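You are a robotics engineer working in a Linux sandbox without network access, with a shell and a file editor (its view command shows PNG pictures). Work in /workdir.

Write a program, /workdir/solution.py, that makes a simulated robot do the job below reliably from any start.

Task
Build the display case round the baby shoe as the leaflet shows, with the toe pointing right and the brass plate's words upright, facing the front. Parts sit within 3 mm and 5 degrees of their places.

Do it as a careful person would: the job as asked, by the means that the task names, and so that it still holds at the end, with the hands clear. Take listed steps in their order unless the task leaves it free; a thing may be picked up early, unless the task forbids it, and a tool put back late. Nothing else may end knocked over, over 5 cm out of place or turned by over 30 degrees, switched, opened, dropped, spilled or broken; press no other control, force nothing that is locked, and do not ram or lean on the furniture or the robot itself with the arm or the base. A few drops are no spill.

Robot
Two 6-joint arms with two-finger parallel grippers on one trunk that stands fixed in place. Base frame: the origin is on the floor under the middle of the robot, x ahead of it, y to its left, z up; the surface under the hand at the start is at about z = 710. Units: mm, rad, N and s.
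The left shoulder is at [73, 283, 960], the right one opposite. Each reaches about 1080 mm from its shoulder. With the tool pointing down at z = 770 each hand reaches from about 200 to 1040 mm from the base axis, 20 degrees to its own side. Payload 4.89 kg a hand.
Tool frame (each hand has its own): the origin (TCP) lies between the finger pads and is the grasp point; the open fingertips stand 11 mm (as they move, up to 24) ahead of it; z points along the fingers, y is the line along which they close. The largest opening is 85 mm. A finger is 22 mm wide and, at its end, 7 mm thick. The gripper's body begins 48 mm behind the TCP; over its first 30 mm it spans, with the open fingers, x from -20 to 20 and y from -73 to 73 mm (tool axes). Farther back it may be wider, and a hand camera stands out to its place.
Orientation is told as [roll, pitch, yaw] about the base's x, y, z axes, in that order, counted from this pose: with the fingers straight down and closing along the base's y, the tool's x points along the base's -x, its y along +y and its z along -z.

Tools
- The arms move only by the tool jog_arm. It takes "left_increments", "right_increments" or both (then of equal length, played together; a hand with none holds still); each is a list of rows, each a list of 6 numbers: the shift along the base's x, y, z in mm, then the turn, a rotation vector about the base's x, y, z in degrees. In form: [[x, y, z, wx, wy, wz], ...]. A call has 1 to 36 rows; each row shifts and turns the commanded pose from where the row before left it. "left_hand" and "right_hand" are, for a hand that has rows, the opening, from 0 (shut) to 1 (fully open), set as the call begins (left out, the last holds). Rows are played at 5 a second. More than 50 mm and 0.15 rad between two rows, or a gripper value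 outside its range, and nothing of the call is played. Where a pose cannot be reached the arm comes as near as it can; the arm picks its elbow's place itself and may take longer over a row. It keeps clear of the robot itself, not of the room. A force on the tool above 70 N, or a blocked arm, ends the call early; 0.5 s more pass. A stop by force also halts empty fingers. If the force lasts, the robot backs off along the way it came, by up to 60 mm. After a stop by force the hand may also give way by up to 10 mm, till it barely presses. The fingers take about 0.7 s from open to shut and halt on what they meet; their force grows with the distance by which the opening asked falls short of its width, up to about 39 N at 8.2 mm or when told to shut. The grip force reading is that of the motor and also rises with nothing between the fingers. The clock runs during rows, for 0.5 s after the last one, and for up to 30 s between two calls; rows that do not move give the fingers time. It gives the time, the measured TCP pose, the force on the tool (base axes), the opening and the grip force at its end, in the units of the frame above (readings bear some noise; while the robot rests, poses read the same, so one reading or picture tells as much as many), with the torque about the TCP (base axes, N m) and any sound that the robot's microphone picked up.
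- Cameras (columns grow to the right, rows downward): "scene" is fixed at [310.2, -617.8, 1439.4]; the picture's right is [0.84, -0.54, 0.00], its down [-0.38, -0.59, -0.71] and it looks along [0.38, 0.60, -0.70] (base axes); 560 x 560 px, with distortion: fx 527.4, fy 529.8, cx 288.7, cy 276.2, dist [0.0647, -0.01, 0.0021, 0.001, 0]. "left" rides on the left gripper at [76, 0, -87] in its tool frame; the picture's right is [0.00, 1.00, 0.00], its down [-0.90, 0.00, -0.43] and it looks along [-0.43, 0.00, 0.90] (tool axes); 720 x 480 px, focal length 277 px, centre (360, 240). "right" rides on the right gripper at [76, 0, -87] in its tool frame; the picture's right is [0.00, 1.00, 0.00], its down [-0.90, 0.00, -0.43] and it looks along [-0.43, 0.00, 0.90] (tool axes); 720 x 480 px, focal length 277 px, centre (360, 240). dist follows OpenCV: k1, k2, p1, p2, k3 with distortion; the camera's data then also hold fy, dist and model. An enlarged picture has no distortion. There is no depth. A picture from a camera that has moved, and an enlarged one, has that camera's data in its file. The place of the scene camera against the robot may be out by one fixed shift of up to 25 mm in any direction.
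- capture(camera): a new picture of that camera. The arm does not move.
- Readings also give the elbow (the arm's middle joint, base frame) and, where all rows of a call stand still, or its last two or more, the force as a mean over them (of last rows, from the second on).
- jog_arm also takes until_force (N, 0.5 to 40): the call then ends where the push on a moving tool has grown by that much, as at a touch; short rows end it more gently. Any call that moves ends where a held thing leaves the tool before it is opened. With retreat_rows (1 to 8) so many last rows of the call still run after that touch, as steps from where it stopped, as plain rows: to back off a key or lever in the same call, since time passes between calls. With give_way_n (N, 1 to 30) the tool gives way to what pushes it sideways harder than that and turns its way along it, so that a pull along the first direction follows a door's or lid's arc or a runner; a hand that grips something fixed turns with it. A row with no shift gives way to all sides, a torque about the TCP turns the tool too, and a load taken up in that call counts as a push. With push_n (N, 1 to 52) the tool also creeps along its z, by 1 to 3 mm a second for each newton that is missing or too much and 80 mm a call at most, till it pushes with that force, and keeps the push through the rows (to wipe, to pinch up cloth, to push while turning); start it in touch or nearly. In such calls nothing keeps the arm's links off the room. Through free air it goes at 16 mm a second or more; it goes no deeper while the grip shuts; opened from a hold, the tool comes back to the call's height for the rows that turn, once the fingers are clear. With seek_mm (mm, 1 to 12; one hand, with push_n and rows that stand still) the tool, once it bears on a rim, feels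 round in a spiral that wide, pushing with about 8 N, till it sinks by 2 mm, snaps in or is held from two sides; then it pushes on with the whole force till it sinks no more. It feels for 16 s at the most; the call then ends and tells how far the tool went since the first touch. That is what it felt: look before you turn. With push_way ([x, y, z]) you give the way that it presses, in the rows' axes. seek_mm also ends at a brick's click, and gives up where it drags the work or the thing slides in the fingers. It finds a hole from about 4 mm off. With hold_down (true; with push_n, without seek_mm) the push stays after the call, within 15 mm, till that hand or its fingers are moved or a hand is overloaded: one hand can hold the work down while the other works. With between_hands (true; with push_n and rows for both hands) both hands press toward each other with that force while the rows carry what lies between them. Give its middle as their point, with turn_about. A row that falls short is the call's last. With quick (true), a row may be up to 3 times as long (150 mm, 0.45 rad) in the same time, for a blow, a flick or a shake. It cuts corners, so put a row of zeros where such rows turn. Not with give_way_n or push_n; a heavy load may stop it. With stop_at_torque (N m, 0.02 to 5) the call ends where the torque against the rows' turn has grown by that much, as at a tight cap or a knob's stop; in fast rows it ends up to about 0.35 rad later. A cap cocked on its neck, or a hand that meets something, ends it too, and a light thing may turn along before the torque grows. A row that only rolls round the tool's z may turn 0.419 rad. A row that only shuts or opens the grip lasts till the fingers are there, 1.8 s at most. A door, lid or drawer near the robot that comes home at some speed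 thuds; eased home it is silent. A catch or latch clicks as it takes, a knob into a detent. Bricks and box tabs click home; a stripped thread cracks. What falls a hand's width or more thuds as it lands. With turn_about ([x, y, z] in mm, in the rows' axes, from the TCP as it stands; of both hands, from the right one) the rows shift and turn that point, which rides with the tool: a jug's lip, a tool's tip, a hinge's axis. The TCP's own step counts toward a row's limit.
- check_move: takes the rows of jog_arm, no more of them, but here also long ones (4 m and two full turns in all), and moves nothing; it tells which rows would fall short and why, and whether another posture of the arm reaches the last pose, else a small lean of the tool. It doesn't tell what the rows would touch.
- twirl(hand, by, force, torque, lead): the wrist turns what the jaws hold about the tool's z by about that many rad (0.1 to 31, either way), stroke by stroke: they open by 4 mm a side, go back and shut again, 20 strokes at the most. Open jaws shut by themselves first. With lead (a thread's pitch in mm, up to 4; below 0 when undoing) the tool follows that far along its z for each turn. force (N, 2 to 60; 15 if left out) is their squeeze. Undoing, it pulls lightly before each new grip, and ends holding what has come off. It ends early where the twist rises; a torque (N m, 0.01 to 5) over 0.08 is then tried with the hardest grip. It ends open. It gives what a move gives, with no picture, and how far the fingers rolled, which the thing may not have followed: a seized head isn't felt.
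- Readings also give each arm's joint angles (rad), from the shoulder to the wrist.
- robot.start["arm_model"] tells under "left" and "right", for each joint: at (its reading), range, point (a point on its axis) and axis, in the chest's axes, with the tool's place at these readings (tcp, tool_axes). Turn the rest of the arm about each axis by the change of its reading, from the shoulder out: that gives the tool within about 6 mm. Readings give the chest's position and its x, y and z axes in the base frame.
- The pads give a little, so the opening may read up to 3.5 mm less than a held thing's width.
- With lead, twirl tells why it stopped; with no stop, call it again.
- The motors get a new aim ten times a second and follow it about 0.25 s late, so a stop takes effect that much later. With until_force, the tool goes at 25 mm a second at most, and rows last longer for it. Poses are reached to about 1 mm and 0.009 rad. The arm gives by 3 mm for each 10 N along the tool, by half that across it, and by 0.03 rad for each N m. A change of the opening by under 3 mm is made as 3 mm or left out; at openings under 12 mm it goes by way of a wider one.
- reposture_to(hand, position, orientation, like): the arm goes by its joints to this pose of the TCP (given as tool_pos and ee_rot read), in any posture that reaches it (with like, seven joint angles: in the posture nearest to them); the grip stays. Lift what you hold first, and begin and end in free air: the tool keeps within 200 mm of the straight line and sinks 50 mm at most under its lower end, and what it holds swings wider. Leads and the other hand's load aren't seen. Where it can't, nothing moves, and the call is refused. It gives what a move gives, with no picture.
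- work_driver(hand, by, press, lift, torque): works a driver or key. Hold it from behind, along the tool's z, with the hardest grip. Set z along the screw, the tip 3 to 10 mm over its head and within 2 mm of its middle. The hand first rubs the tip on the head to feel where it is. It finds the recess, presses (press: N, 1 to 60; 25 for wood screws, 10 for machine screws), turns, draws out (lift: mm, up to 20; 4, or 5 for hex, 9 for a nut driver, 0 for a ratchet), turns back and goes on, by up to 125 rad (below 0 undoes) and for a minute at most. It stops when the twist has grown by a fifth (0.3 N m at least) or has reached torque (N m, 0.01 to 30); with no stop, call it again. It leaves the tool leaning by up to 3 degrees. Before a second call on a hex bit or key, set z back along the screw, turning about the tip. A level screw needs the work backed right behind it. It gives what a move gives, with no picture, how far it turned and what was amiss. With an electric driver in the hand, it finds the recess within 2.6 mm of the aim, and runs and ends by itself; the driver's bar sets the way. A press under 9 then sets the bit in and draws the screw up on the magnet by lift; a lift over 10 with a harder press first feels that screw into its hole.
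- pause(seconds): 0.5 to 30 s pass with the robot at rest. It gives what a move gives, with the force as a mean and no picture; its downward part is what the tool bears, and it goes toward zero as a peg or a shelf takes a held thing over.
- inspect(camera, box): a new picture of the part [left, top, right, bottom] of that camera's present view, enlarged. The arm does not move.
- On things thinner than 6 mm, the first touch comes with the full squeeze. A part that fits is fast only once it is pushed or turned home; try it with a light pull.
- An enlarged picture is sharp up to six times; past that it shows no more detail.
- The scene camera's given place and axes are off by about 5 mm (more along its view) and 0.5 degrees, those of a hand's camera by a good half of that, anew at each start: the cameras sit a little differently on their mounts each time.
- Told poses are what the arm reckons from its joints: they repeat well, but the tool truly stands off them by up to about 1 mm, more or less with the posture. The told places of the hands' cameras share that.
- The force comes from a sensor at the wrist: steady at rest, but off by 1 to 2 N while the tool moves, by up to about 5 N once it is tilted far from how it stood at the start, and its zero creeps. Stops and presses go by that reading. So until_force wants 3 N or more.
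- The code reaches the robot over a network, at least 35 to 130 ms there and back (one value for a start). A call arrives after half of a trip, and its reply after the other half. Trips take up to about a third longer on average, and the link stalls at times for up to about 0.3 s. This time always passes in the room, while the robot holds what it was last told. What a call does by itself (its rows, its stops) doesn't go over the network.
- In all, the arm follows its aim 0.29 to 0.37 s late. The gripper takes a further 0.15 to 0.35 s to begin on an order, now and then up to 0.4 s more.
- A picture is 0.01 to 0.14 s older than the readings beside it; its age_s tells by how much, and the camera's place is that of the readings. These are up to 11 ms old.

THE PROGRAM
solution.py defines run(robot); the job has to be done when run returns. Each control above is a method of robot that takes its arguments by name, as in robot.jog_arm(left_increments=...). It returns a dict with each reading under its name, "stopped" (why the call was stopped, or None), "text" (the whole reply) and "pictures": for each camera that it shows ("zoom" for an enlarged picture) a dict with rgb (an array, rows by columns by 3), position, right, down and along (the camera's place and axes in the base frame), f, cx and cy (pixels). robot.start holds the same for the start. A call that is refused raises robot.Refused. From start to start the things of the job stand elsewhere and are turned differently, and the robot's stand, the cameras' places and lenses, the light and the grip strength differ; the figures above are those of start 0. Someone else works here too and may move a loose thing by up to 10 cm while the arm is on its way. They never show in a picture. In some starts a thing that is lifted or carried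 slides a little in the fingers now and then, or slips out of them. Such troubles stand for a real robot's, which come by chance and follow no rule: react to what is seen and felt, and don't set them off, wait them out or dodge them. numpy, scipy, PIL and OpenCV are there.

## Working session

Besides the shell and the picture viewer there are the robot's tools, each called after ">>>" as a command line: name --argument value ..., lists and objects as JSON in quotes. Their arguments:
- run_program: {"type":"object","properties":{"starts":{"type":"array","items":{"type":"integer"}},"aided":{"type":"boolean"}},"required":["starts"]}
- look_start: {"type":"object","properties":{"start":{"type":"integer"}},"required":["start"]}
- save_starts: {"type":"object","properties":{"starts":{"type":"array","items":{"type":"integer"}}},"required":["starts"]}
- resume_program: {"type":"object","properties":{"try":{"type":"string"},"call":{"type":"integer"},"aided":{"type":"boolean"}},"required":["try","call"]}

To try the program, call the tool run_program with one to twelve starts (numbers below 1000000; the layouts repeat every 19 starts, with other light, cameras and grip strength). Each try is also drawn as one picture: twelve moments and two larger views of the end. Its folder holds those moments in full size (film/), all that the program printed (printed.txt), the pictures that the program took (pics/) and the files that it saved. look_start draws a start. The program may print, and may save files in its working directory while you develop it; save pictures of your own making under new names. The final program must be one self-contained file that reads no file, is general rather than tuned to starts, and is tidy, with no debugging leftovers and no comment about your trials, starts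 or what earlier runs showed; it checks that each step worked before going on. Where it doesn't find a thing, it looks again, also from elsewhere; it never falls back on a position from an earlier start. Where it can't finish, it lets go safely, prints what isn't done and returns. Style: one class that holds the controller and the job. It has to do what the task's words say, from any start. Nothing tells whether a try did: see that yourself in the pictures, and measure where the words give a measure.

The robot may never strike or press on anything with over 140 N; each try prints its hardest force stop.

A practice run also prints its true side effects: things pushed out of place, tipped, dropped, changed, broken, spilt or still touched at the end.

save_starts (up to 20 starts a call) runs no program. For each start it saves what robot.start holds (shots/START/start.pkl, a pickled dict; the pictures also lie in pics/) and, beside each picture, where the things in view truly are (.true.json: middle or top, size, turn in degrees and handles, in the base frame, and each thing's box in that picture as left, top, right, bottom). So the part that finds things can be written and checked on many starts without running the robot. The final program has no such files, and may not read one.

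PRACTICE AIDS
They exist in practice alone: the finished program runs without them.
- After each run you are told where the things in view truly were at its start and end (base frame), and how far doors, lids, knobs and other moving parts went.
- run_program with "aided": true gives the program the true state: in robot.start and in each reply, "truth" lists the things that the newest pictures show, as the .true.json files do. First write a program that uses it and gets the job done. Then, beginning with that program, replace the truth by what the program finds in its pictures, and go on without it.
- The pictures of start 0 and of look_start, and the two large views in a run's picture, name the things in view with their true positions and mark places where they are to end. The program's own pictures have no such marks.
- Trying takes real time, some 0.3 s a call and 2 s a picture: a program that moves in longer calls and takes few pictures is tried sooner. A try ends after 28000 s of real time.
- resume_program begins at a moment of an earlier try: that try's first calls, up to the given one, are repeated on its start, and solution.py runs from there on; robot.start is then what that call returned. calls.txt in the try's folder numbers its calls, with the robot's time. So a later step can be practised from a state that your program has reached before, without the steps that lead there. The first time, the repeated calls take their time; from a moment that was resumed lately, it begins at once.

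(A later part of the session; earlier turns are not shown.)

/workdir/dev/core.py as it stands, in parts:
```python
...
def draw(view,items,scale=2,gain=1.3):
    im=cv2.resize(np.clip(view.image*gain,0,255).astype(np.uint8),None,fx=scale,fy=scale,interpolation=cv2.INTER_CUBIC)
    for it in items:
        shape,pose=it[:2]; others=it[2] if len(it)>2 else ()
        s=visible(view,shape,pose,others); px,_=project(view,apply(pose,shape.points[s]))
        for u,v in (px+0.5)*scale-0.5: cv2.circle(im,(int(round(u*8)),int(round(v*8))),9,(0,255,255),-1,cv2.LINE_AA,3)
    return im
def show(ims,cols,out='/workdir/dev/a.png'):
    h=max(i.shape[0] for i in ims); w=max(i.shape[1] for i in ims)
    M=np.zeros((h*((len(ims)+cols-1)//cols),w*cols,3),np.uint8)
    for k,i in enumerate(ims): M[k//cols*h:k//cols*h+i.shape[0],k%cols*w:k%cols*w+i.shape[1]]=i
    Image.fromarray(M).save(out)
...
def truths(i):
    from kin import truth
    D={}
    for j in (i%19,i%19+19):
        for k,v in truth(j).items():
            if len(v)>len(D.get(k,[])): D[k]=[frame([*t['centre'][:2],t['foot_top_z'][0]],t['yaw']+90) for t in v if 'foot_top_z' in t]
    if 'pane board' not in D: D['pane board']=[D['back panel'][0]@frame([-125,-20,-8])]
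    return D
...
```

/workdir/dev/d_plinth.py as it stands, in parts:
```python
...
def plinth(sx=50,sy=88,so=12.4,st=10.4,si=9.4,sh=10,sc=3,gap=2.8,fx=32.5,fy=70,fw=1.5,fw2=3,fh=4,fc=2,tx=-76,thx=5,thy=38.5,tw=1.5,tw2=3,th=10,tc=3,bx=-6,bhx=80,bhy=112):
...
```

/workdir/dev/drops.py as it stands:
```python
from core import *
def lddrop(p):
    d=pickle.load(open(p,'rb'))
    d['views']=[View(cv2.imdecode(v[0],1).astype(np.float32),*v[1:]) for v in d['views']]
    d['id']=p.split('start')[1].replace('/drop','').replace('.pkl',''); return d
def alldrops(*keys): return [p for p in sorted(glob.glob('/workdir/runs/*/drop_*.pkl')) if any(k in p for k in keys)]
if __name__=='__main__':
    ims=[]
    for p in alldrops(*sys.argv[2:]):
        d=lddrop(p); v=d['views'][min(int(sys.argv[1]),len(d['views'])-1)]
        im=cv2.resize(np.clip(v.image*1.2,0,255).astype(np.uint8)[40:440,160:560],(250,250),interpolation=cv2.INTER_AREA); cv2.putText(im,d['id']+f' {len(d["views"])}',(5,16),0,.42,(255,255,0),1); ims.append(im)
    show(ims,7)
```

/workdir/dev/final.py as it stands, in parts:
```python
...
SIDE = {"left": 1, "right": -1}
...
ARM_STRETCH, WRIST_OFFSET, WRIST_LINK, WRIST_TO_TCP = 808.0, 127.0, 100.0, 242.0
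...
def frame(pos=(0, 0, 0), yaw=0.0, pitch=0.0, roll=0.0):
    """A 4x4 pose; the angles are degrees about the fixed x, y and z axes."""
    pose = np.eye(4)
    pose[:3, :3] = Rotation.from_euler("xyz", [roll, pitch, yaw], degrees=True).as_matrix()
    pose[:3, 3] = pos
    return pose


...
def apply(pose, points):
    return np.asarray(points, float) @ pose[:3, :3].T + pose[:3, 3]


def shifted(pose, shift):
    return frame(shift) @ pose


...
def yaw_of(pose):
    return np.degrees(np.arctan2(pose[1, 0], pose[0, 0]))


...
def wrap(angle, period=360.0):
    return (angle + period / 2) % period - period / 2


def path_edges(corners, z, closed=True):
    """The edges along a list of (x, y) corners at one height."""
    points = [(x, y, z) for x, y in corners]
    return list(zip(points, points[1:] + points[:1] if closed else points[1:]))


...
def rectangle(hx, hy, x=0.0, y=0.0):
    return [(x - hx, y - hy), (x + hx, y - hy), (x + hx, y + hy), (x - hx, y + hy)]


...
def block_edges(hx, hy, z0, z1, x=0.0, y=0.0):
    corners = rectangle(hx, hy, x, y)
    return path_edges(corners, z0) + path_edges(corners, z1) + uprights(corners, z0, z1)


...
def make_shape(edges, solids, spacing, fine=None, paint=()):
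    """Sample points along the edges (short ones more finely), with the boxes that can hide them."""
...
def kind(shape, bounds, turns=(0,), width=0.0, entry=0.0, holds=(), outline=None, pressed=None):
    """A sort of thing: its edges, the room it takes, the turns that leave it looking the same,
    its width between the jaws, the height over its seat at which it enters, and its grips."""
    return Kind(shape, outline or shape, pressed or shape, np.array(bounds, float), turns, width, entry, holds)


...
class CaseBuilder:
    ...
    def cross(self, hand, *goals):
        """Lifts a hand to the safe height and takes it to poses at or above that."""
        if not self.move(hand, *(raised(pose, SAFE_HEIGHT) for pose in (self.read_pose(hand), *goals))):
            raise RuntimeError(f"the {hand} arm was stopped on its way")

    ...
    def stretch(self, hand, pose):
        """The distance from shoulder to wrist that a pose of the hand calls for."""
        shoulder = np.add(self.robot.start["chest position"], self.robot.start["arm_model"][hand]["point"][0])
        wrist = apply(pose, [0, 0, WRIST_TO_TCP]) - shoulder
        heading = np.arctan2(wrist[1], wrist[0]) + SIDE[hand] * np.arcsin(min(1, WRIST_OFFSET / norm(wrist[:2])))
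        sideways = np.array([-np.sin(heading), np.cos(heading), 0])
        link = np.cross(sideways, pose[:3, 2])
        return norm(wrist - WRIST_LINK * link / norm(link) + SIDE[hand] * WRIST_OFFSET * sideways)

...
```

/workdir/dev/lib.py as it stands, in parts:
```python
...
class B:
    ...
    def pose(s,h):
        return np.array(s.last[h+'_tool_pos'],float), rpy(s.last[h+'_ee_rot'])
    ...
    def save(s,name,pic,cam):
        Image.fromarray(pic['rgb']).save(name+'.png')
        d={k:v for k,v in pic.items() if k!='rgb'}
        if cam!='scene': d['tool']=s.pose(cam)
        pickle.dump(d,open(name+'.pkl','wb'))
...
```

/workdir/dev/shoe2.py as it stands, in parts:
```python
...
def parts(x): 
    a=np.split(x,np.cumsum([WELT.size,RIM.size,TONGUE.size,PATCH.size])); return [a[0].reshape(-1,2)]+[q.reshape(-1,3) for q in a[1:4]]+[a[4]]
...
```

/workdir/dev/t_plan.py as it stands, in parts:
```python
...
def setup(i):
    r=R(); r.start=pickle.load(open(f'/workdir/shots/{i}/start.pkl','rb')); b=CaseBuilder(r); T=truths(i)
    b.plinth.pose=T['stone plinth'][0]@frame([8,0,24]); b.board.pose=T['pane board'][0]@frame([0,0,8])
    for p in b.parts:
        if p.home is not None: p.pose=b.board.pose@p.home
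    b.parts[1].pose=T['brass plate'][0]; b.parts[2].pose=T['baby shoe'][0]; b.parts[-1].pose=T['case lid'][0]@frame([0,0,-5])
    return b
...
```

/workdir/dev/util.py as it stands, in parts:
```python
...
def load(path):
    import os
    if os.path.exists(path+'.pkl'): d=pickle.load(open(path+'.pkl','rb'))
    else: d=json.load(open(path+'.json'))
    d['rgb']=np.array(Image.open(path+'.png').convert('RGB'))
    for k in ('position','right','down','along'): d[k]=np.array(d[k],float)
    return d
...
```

View /workdir/dev/b.png

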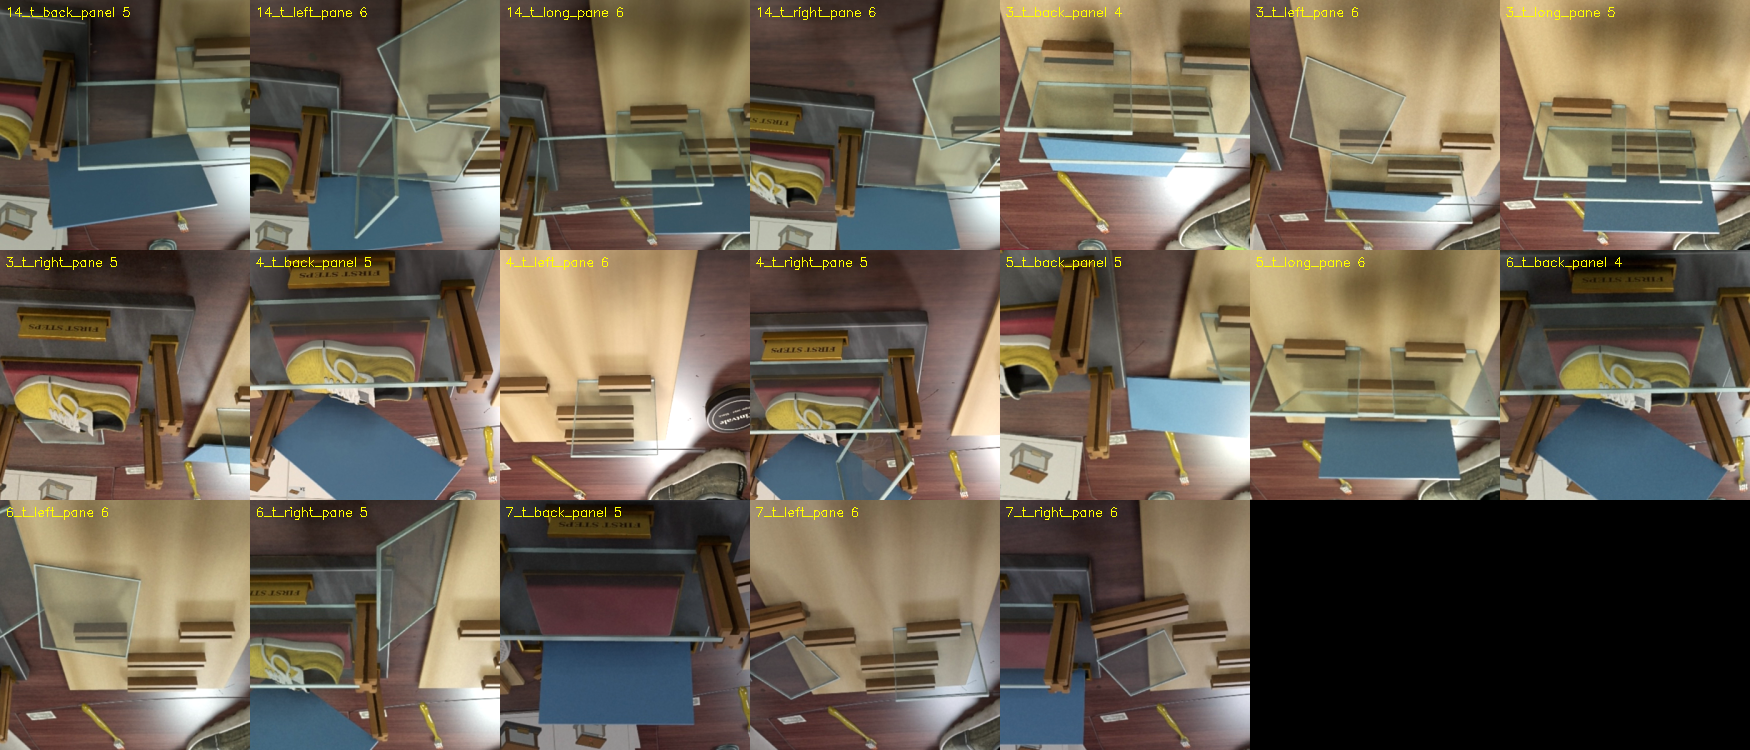

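View /workdir/dev/a.png

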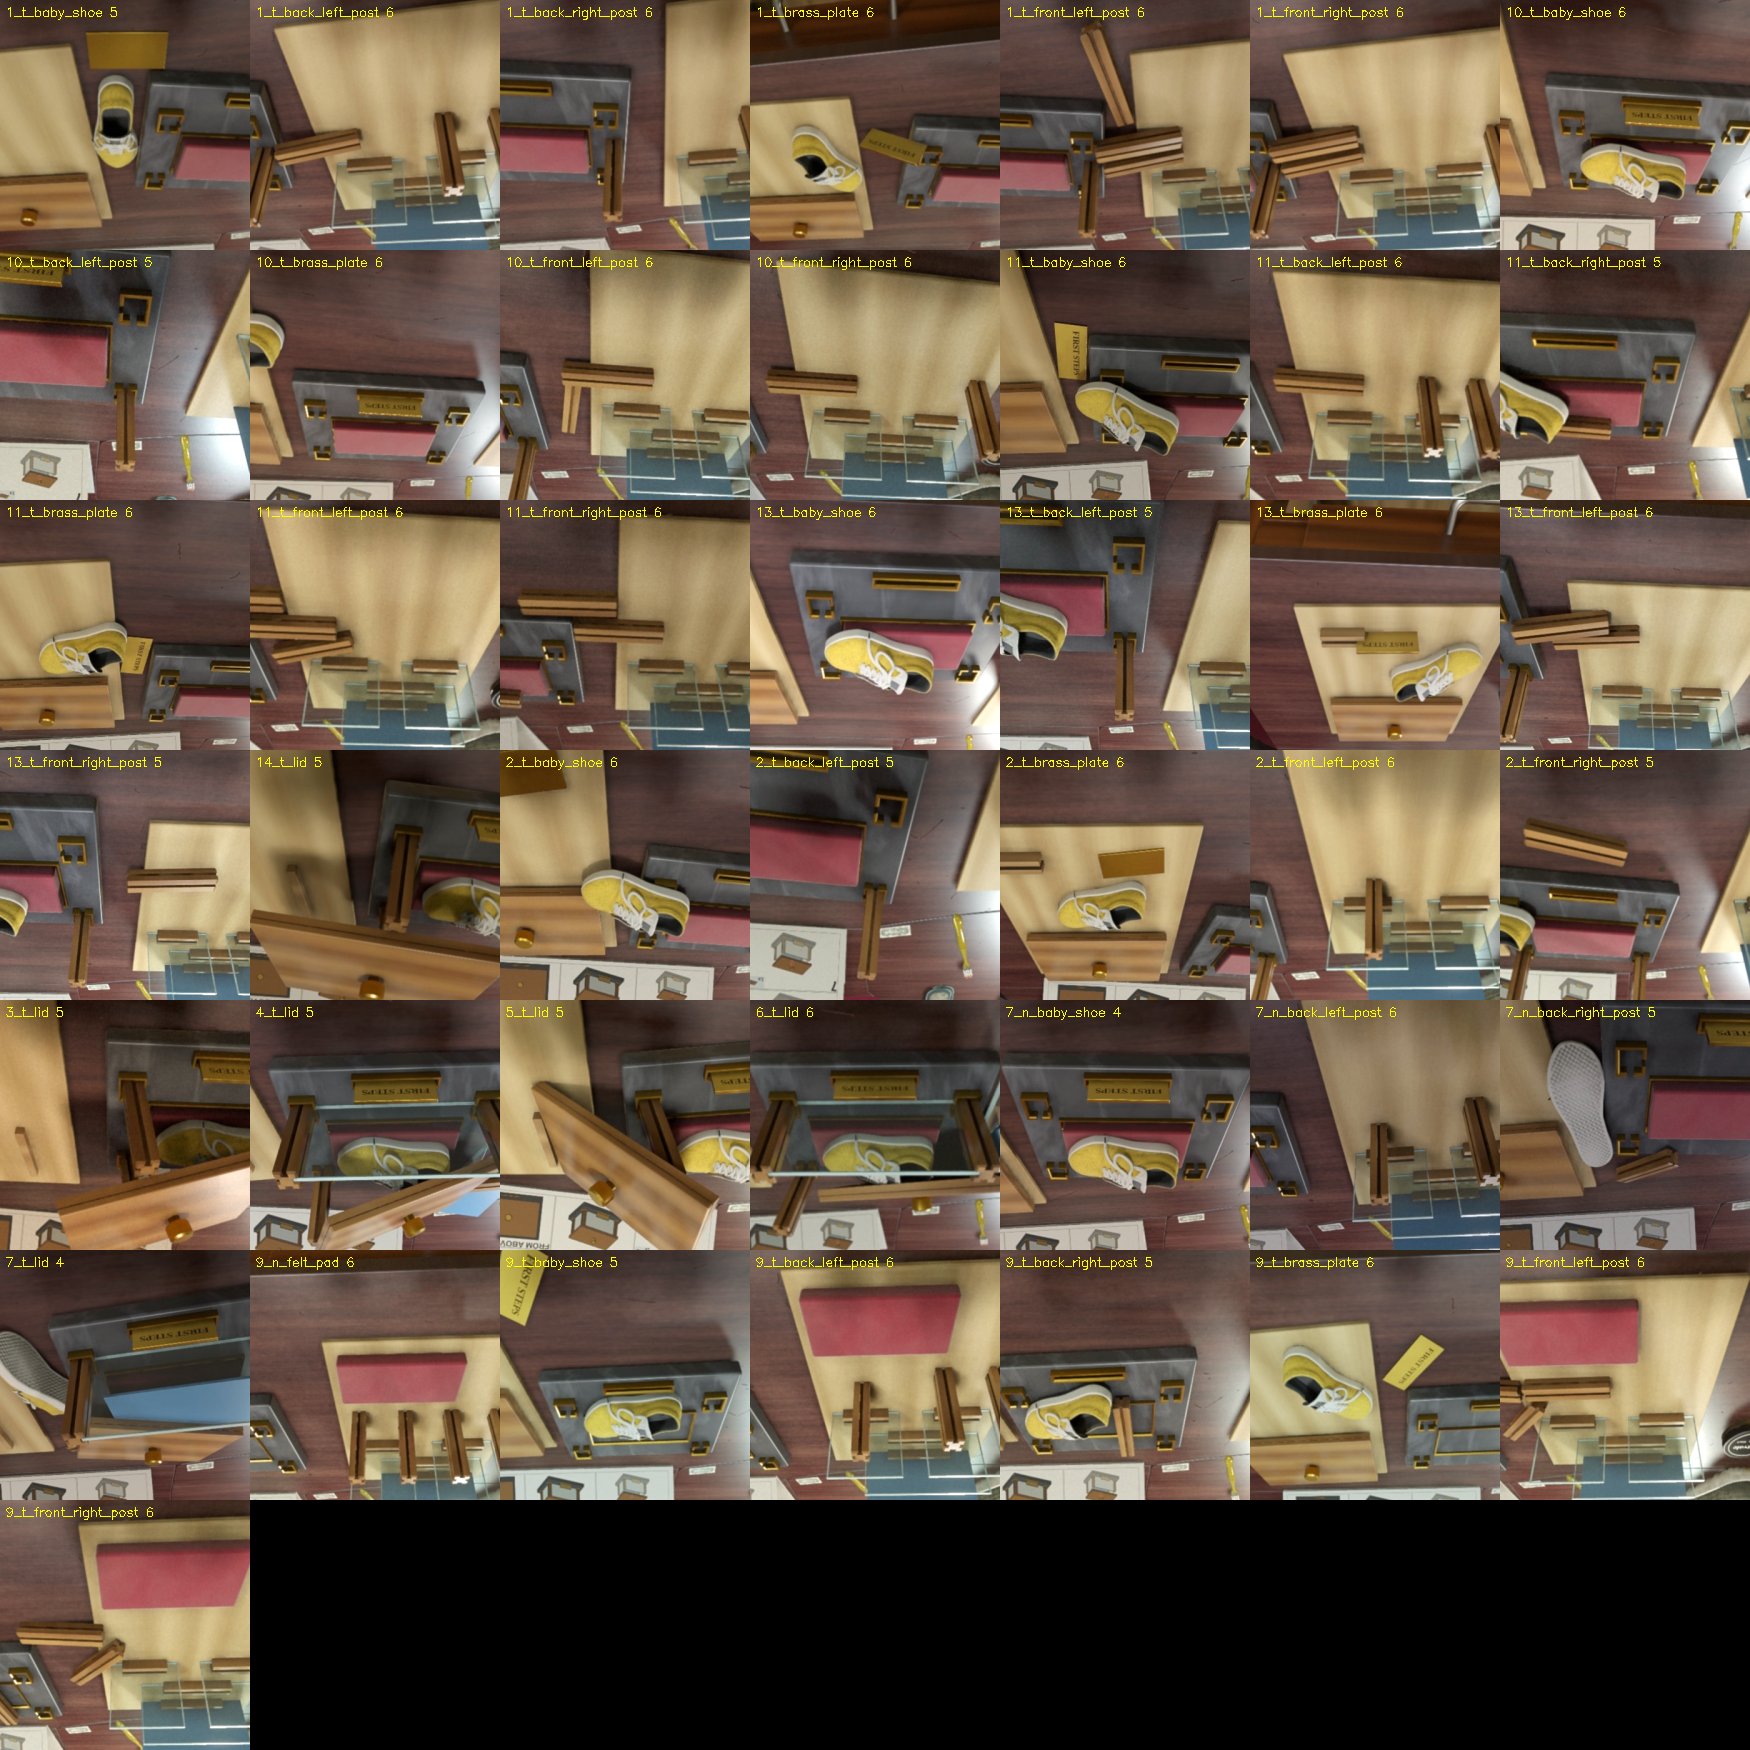

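```bash
cd /workdir/dev && cat kin.py t_plan.py; python - <<'E'
from core import *
R=pickle.load(open('../runs/020_start11/reach.pkl','rb'))
for h,p,s,r in R:
    if 'every row is in reach' not in r and 'every row is in reach' not in str(r):
        print(h,p[:3,3].round(),Rotation.from_matrix(p[:3,:3]).as_euler('xyz',degrees=True).round(),str(r.get('text',r) if isinstance(r,dict) else r)[:110].replace('\n',' '))
S=pickle.load(open('../shots/0/start.pkl','rb'))
for k,v in S['arm_model']['left'].items(): print(k,np.array(v).round(3).tolist())
E
```

```text
import numpy as np, json, pickle
from scipy.spatial.transform import Rotation as Rot
R0=np.diag([-1.,1.,-1.])
def truth(i):
    T={}
    for cam in ['scene','left','right']:
        for t in json.load(open(f'/workdir/shots/{i}/pics/000_{cam}.true.json'))['things']:
            T[(t['name'],tuple(t['centre']))]=t
    D={}
    for k in sorted(T): D.setdefault(k[0],[]).append(T[k])
    return D
def ext(h,p,Rt):
    """shoulder-to-wrist1 distance (max 817) for both wrist branches"""
    s=1 if h=='left' else -1
    b=np.array([60,420*s,960.])
    z=Rt[:,2]; w=np.array(p)-242*z-b
    r=np.hypot(w[0],w[1]); a=np.arctan2(w[1],w[0])+s*np.arcsin(127/r)
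    u=np.array([np.cos(a),np.sin(a),0]); n=np.array([-u[1],u[0],0])
    x5=np.cross(z,n); x5/=np.linalg.norm(x5)
    w1=w-100*x5+s*127*n
    return np.linalg.norm(w1), np.degrees(np.arccos(z@n))
def tool(yaw,pitch): return Rot.from_euler('xyz',[0,pitch,yaw],degrees=True).as_matrix()@R0
if __name__=='__main__':
    print(ext('left',[656.7,341.4,1060.2],R0), np.linalg.norm([545-60,458.6-420,342.2]))
    for i in range(19):
        D=truth(i); pl=D['stone plinth'][0]; c=np.array(pl['centre'][:2]); a=pl['yaw']+90
        Rz=Rot.from_euler('z',a,degrees=True).as_matrix()[:2,:2]
        def P(x,y,z): return list(c+Rz@[x,y])+[z]
        def e(h,p,yaw,pit): return int(ext(h,p,tool(yaw+a,pit))[0])
        print(i,c,a,'post FR',[e('left',P(62,-88,830),0,p) for p in (0,-20,-35,-50)],'R',e('right',P(62,88,830),0,0),
          '| back',[e('left',P(62,0,930),-90,p) for p in (0,-20,-35,-50)],'R',[e('right',P(62,0,930),90,p) for p in (0,-35,-50)],
          '| pad',e('left',P(12,0,760),-90,0),e('left',P(12,0,760),-90,-35),'| lid',e('right',P(12,0,880),0,0),e('right',P(12,0,880),0,-30))
from core import *
import glob,time
exec(''.join(open(f).read() for f in sorted(glob.glob('/workdir/src/[4-9]*.py'))))
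class R: pass
def setup(i):
    r=R(); r.start=pickle.load(open(f'/workdir/shots/{i}/start.pkl','rb')); b=CaseBuilder(r); T=truths(i)
    b.plinth.pose=T['stone plinth'][0]@frame([8,0,24]); b.board.pose=T['pane board'][0]@frame([0,0,8])
    for p in b.parts:
        if p.home is not None: p.pose=b.board.pose@p.home
    b.parts[1].pose=T['brass plate'][0]; b.parts[2].pose=T['baby shoe'][0]; b.parts[-1].pose=T['case lid'][0]@frame([0,0,-5])
    return b
if __name__=='__main__':
  for i in range(19):
    b=setup(i); t=time.time()
    def ok(plinth): return all(any(b.can_work("left" if p.pose[1,3]>0 else "right",p,shifted(plinth,[5,0,0])@p.place@frame(yaw=s),g) for (rk,g),s in product(p.kind.grips,p.kind.turns) if rk==0) for p in b.parts)
    d=next((d for d in range(0,200,10) if ok(b.plinth.pose@frame((-d,0,0)))),200)
    out=[f"slot {min(b.stretch(h,raised(b.plinth.pose@frame((SLOT_X,0,26),-90*SIDE[h]),890)) for h in SIDE):.0f}",np.round((inv(b.parts[-1].pose)@b.parts[1].pose)[:2,3]).astype(int)]
    b.plinth.pose=b.plinth.pose@frame((-d,0,0))
    for p in b.parts:
        pl=b.plan(p)
        if pl is None: out.append('NONE'); sp=0
        else:
            sp=pl.spin; out.append(f"{pl.hand[0]}{yaw_of(p.pose@pl.grip):.0f}/{yaw_of(b.plinth.pose@p.place@frame(yaw=sp)@pl.grip):.0f}/{tilt_of(pl.grip):.0f}"+(f"y{pl.grip[1,3]:.0f}" if p.name=='felt pad' else ''))
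        p.pose=b.plinth.pose@p.place@frame(yaw=sp)
    print(i,d,*out)
left [770. 248. 807.] [-26. -12. 171.] left hand would fall short: row 14 (row 14: joint 6 at its end (1 is at the shoulder); short by 6.0 mm and 0.1
left [750.  -5. 860.] [-28.  40. 156.] left hand would fall short: row 15 (row 15: joint 6 at its end (1 is at the shoulder); short by 14.0 mm and 0.
left [695.  43. 768.] [ -5.  39. 161.] left hand would fall short: row 14 (row 14: joint 6 at its end (1 is at the shoulder); short by 10.0 mm and 0.
left [607. 315. 798.] [  40.  -48. -161.] left hand would fall short: row 17 (row 17: joint 6 at its end (1 is at the shoulder); short by 8.0 mm and 0.0
left [ 723. -109.  821.] [ 10.  12. 170.] left hand would fall short: row 12, 13 (row 12: joint 6 at its end (1 is at the shoulder); short by 13.0 mm an
left [ 649. -136.  758.] [-39.  38. 151.] left hand would fall short: row 15, 16 (row 15: joint 6 at its end (1 is at the shoulder); short by 17.0 mm an
left [741. 133. 887.] [-47. -33. 163.] left hand would fall short: row 17 (row 17: joint 6 at its end (1 is at the shoulder); short by 8.0 mm and 0.1
left [862. 108. 829.] [ 64. -11. 169.] left hand would fall short: row 10, 11, 12, 13, 14, 15, 16, 17 (row 10: joint 3 at its end (1 is at the should
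left [726.  -7. 778.] [ -5.  22. 163.] left hand would fall short: row 13 (row 13: joint 6 at its end (1 is at the shoulder); short by 17.0 mm and 0.
left [ 813. -146.  748.] [ 22.  40. 165.] left hand would fall short: row 16 (row 16: joint 6 at its end (1 is at the shoulder); short by 28.0 mm and 0.
left [833.   8. 899.] [ -6.   6. 157.] left hand would fall short: row 12 (row 12: joint 6 at its end (1 is at the shoulder); short by 3.0 mm and 0.0
left [ 639. -122.  896.] [-56.  30. 161.] left hand would fall short: row 15, 16, 17 (row 15: joint 6 at its end (1 is at the shoulder); short by 16.0 m
left [933. -52. 814.] [ 38.  26. 171.] left hand would fall short: row 16 (row 16: joint 6 at its end (1 is at the shoulder); short by 13.0 mm and 0.
left [746.  17. 861.] [-15.  63. 153.] left hand would fall short: row 16 (row 16: joint 6 at its end (1 is at the shoulder); short by 5.0 mm and 0.0
right [ 730. -308.  904.] [  57.  -13. -167.] right hand would fall short: row 16 (row 16: joint 6 at its end (1 is at the shoulder); short by 3.0 mm and 0.
right [605. 155. 833.] [ -57.  -13. -174.] right hand would fall short: row 16, 17 (row 16: joint 6 at its end (1 is at the shoulder); short by 13.0 mm a
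right [846.  59. 879.] [  23.   46. -169.] right hand would fall short: row 15, 16 (row 15: joint 6 at its end (1 is at the shoulder); short by 19.0 mm a
right [ 877. -444.  786.] [-18.   5. 174.] right hand would fall short: row 14 (row 14: joint 6 at its end (1 is at the shoulder); short by 26.0 mm and 0
right [ 674. -225.  829.] [  64.  -10. -175.] right hand would fall short: row 16, 17 (row 16: joint 6 at its end (1 is at the shoulder); short by 7.0 mm an
right [715. -43. 891.] [  53.  -33. -158.] right hand would fall short: row 16, 17 (row 16: joint 6 at its end (1 is at the shoulder); short by 5.0 mm an
right [721. -42. 893.] [  41.  -10. -148.] right hand would fall short: row 14 (row 14: joint 6 at its end (1 is at the shoulder); short by 3.0 mm and 0.
right [722. -41. 879.] [  11.   36. -161.] right hand would fall short: row 14 (row 14: joint 6 at its end (1 is at the shoulder); short by 10.0 mm and 0
right [ 568. -325.  904.] [-14.   3. 174.] right hand would fall short: row 13 (row 13: joint 6 at its end (1 is at the shoulder); short by 9.0 mm and 0.
right [814.  97. 872.] [-37. -58.  -8.] right hand would fall short: row 13, 14 (row 13: the arm would meet the robot's body; short by 21.0 mm and 0.0
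at [-0.094, 0.24, 0.0, 1.512, 1.753, 1.57, -0.094]
range [[-2.967, 2.967], [-1.658, 1.955], [0.0, 0.0], [0.035, 2.862], [-1.152, 4.765], [-2.967, 2.967], [-3.054, 3.054]]
point [[60.0, 420.0, 0.0], [72.9, 282.6, 0.0], [72.9, 282.6, 0.0], [161.1, 422.5, 412.8], [545.0, 458.6, 342.2], [556.9, 332.2, 342.2], [656.6, 341.4, 242.3]]
axis [[0.0, 0.0, -1.0], [-0.094, 0.996, 0.0], [0.0, 0.0, 0.0], [-0.094, 0.996, 0.0], [0.094, -0.996, 0.0], [0.996, 0.094, 0.001], [-0.001, 0.001, 1.0]]Traceback (most recent call last):
  File "<stdin>", line 7, in <module>
numpy._core._exceptions._UFuncOutputCastingError: Cannot cast ufunc 'multiply' output from dtype('float64') to dtype('bool') with casting rule 'same_kind'
```

View /workdir/dev/leaf4.png

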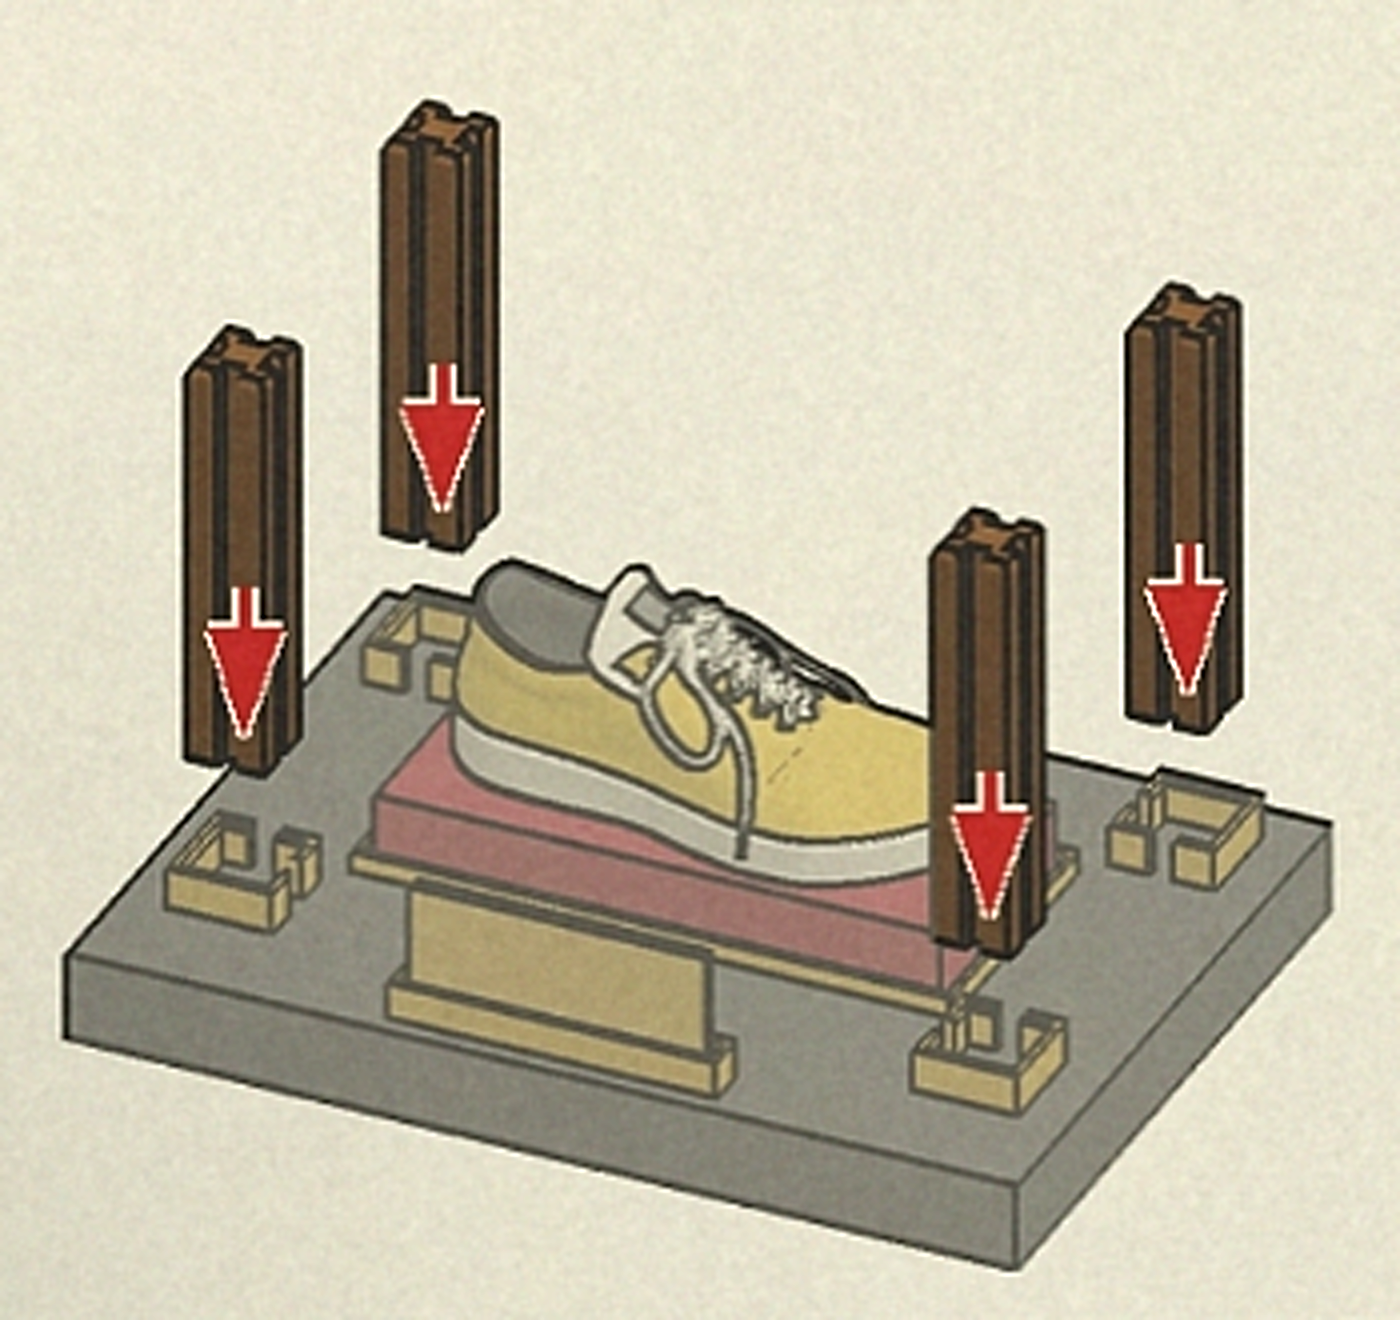

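```bash
cd /workdir && ls runs | head -14; for d in runs/001* runs/002* runs/003*; do echo $d; ls $d | head -20 | tr '\n' ' '; ls $d/pics | grep png | head -20 | tr '\n' ' '; echo; done
```

```text
002_start0
003_start0
005_start0
006_start0
007_start0
008_start1
008_start3
008_start6
008_start8
009_start12
009_start3
009_start6
009_start8
010_start0
runs/001*

runs/002_start0
calls.txt film.png leaf.pkl leaf.png leafz.pkl leafz.png leafz00.pkl leafz00.png leafz01.pkl leafz01.png leafz02.pkl leafz02.png leafz10.pkl leafz10.png leafz11.pkl leafz11.png leafz12.pkl leafz12.png leafz20.pkl leafz20.png 
runs/003_start0
calls.txt film.png leafz00.pkl leafz00.png leafz01.pkl leafz01.png leafz02.pkl leafz02.png leafz10.pkl leafz10.png leafz11.pkl leafz11.png leafz12.pkl leafz12.png leafz20.pkl leafz20.png leafz21.pkl leafz21.png leafz22.pkl leafz22.png ls: cannot access 'runs/001*': No such file or directory
ls: cannot access 'runs/001*/pics': No such file or directory
ls: cannot access 'runs/002_start0/pics': No such file or directory
ls: cannot access 'runs/003_start0/pics': No such file or directory
```

```bash
cd /workdir && python -c "
from PIL import Image
import glob
fs=sorted(glob.glob('runs/003_start0/leafz??.png')); print(fs)
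M=Image.new('RGB',(480*3,320*3))
for k,f in enumerate(fs[:9]):
    i,j=int(f[-6]),int(f[-5]); M.paste(Image.open(f).resize((480,320)),(i*480,j*320))
M.rotate(180).save('dev/a.png')"
```

```text
['runs/003_start0/leafz00.png', 'runs/003_start0/leafz01.png', 'runs/003_start0/leafz02.png', 'runs/003_start0/leafz10.png', 'runs/003_start0/leafz11.png', 'runs/003_start0/leafz12.png', 'runs/003_start0/leafz20.png', 'runs/003_start0/leafz21.png', 'runs/003_start0/leafz22.png']
```

View /workdir/dev/a.png

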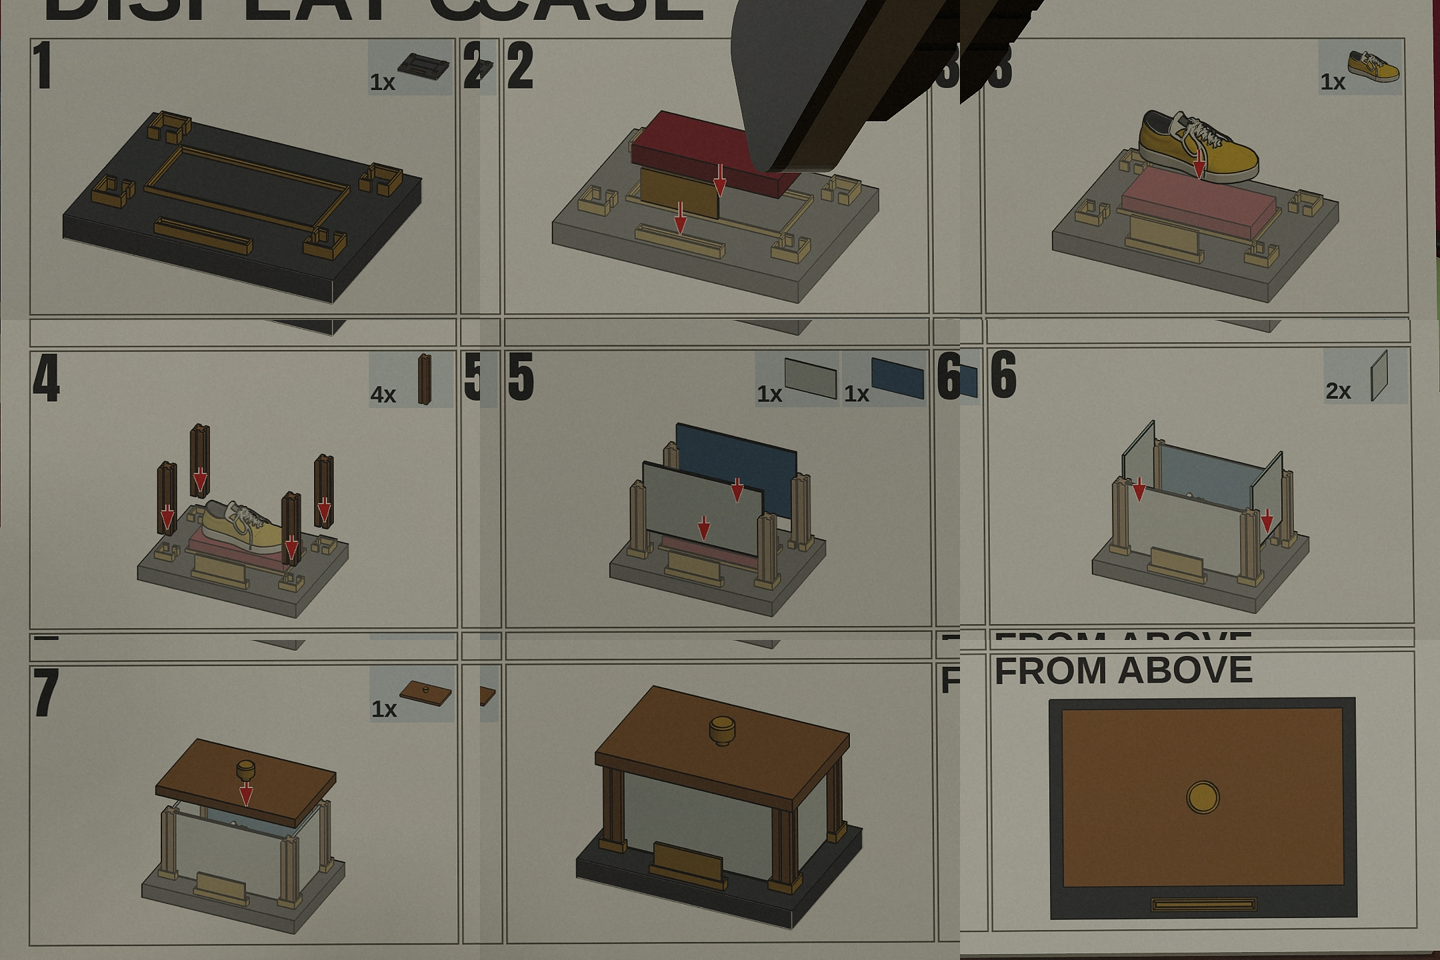

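```bash
cd /workdir/dev && cat > _x.py <<'E'
from t_plan import *
b=setup(11)
def arm(hand,pose):
    shoulder = np.add(b.robot.start["chest position"], b.robot.start["arm_model"][hand]["point"][0])
    wrist = apply(pose, [0, 0, WRIST_TO_TCP]) - shoulder
    heading = np.arctan2(wrist[1], wrist[0]) + SIDE[hand] * np.arcsin(min(1, WRIST_OFFSET / norm(wrist[:2])))
    sideways = np.array([-np.sin(heading), np.cos(heading), 0])
    link = np.cross(sideways, pose[:3, 2]); s=norm(link); link/=s
    return np.degrees(np.arctan2(-link@pose[:3,1],link@pose[:3,0])),s
R_=pickle.load(open('../runs/020_start11/reach.pkl','rb'))
ok=[];bad=[]
for h,p,s,r in R_:
    j,sn=arm(h,p); j=yaw_of(p)+wrap(j-yaw_of(p))
    (ok if 'every row is in reach' in str(r) else bad).append((round(j),round(sn,2)))
print(sorted(abs(j) for j,_ in ok)[-12:],min(s for _,s in ok)); print([(int(a),float(c)) for a,c in bad])
for i in range(19):
    b=setup(i); out=[]
    for p in b.parts[7:9]:
        out.append(min((round(b.stretch('left',shifted(p.pose@frame(yaw=t)@g,[0,0,40])))) for t in (0,180) for _,g in p.kind.grips))
        out.append(min((round(b.stretch('left',shifted(p.pose@frame((0,y,86),yaw,pit)@frame((0,0,12)),[0,0,40]))),y,yaw,pit) for y in (-70,-30,0,30,70) for yaw in (-90,90) for pit in range(-60,61,15)))
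    print(i,'board',b.board.pose[:2,3].round(),round(yaw_of(b.board.pose)),'plinth',b.plinth.pose[:2,3].round(),round(yaw_of(b.plinth.pose)),'lid',b.parts[-1].pose[:2,3].round(),round(yaw_of(b.parts[-1].pose)),*out)
E
python _x.py
```

```text
[174, 174, 175, 175, 175, 175, 175, 176, 176, 177, 177, 178] 0.43
[(183, 0.9), (187, 0.84), (183, 0.99), (-181, 0.77), (199, 1.0), (202, 0.67), (189, 0.74), (155, 0.51), (188, 0.99), (188, 0.96), (178, 0.99), (237, 0.52), (184, 0.8), (179, 0.97), (-185, 0.56), (-210, 0.54), (-199, 0.8), (190, 0.95), (-215, 0.56), (-194, 0.7), (-180, 0.76), (-185, 0.97), (184, 0.97), (-67, 0.43)]
0 board [695. 288.] 1 plinth [777.   0.] 1 lid [ 762. -261.] 10 608 (603, -70, -90, -45) 658 (653, -70, -90, -45)
1 board [823. 331.] 6 plinth [914.  44.] -4 lid [ 940. -225.] 5 723 (719, -70, -90, -60) 773 (769, -70, -90, -60)
2 board [682. 188.] 1 plinth [ 755. -112.] -7 lid [ 769. -371.] 1 592 (586, -70, -90, -60) 641 (636, -30, -90, -60)
3 board [815. 222.] -2 plinth [836. -59.] -2 lid [ 855. -336.] -4 734 (731, -70, -90, -60) 784 (781, -70, -90, -60)
4 board [710. 251.] 2 plinth [764. -40.] 2 lid [ 789. -294.] 7 617 (612, -70, -90, -60) 667 (662, -70, -90, -60)
5 board [779. 271.] -2 plinth [825. -19.] 5 lid [ 834. -291.] 0 700 (694, -70, -90, -45) 749 (744, -70, -90, -45)
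6 board [707. 174.] 1 plinth [ 743. -106.] 1 lid [ 789. -392.] 1 617 (610, -30, -90, -60) 667 (661, -30, -90, -60)
7 board [745. 405.] 6 plinth [834. 116.] -1 lid [ 879. -144.] 6 658 (653, -70, -90, -45) 708 (703, -70, -90, -45)
8 board [803.  68.] -7 plinth [ 828. -235.] -18 lid [ 817. -498.] -7 755 (749, -30, -90, -60) 805 (799, -30, -90, -60)
9 board [823. 318.] 2 plinth [882.  17.] 4 lid [ 915. -248.] 5 734 (730, -70, -90, -45) 784 (780, -70, -90, -45)
10 board [752. 192.] -6 plinth [ 785. -109.] -5 lid [ 775. -373.] -6 686 (682, -70, -90, -45) 736 (732, -70, -90, -45)
11 board [773. 284.] -3 plinth [791.   3.] -3 lid [ 810. -268.] 2 696 (691, -70, -90, -45) 746 (741, -70, -90, -45)
12 board [887. 236.] -4 plinth [899. -46.] -4 lid [ 917. -309.] -2 813 (809, -70, -90, -45) 863 (859, -70, -90, -45)
13 board [818. 129.] -2 plinth [ 840. -152.] -2 lid [ 859. -422.] 0 742 (736, -30, -90, -60) 792 (787, -30, -90, -60)
14 board [718. 340.] 2 plinth [793.  43.] -6 lid [ 818. -217.] 2 632 (627, -70, -90, -45) 682 (677, -70, -90, -45)
15 board [706. 169.] -5 plinth [ 734. -131.] -7 lid [ 719. -393.] 0 638 (633, -70, -90, -60) 688 (684, -70, -90, -60)
16 board [791. 136.] -7 plinth [ 794. -152.] -8 lid [ 789. -430.] -2 733 (729, -70, -90, -60) 783 (779, -70, -90, -60)
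17 board [717. 212.] -2 plinth [750. -76.] -2 lid [ 768. -352.] 2 637 (632, -70, -90, -60) 687 (683, -70, -90, -60)
18 board [770. 283.] -2 plinth [811. -13.] 4 lid [ 816. -288.] -5 691 (686, -70, -90, -45) 740 (736, -70, -90, -45)
```

```bash
cd /workdir/dev && cat > _x.py <<'E'
from drops import *
ims=[]
for key,i in (('start13/drop_t_brass',13),('start3/drop_t_lid',3),('start14/drop_t_lid',14)):
    d=lddrop(alldrops(key)[0]); T=truths(i); print({k:(inv(T['case lid'][0])@v[0])[:3,3].round(1).tolist() for k,v in T.items() if k in('lid board','brass plate','baby shoe')}, list(T))
    B=T['case lid'][0]@frame((-80,0,0)); B[2,3]=718
    e=path_edges(rectangle(150,120),0)+block_edges(8.1,25,0,12,-115,-70)+block_edges(25,4,0,11,80,-60)+block_edges(25,4,0,11,80,60)
    s=make_shape(e,[],3)
    for v in d['views'][1:3]: ims.append(draw(v,[(s,B)],1))
show(ims,2)
E
python _x.py
```

```text
{'baby shoe': [-141.0, 45.0, -5.0], 'brass plate': [-195.0, -70.0, -5.0]} ['baby shoe', 'back panel', 'brass plate', 'case lid', 'case lid board', 'corner post', 'felt pad', 'left desk drawer', 'long pane', 'pane board', 'short pane', 'stone plinth', 'black polish tin', 'black tin lid']
{'baby shoe': [-160.3, 84.0, -5.0], 'brass plate': [-194.5, -70.7, -5.0]} ['baby shoe', 'back panel', 'brass plate', 'case lid', 'case lid board', 'corner post', 'felt pad', 'long pane', 'pane board', 'right desk drawer', 'short pane', 'stone plinth', 'black tin lid']
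{'baby shoe': [-140.5, 44.9, -5.0], 'brass plate': [-195.6, -70.2, -5.0]} ['baby shoe', 'back panel', 'black tin lid', 'brass plate', 'case lid', 'case lid board', 'corner post', 'felt pad', 'long pane', 'pane board', 'short pane', 'stone plinth', 'black polish tin']
```

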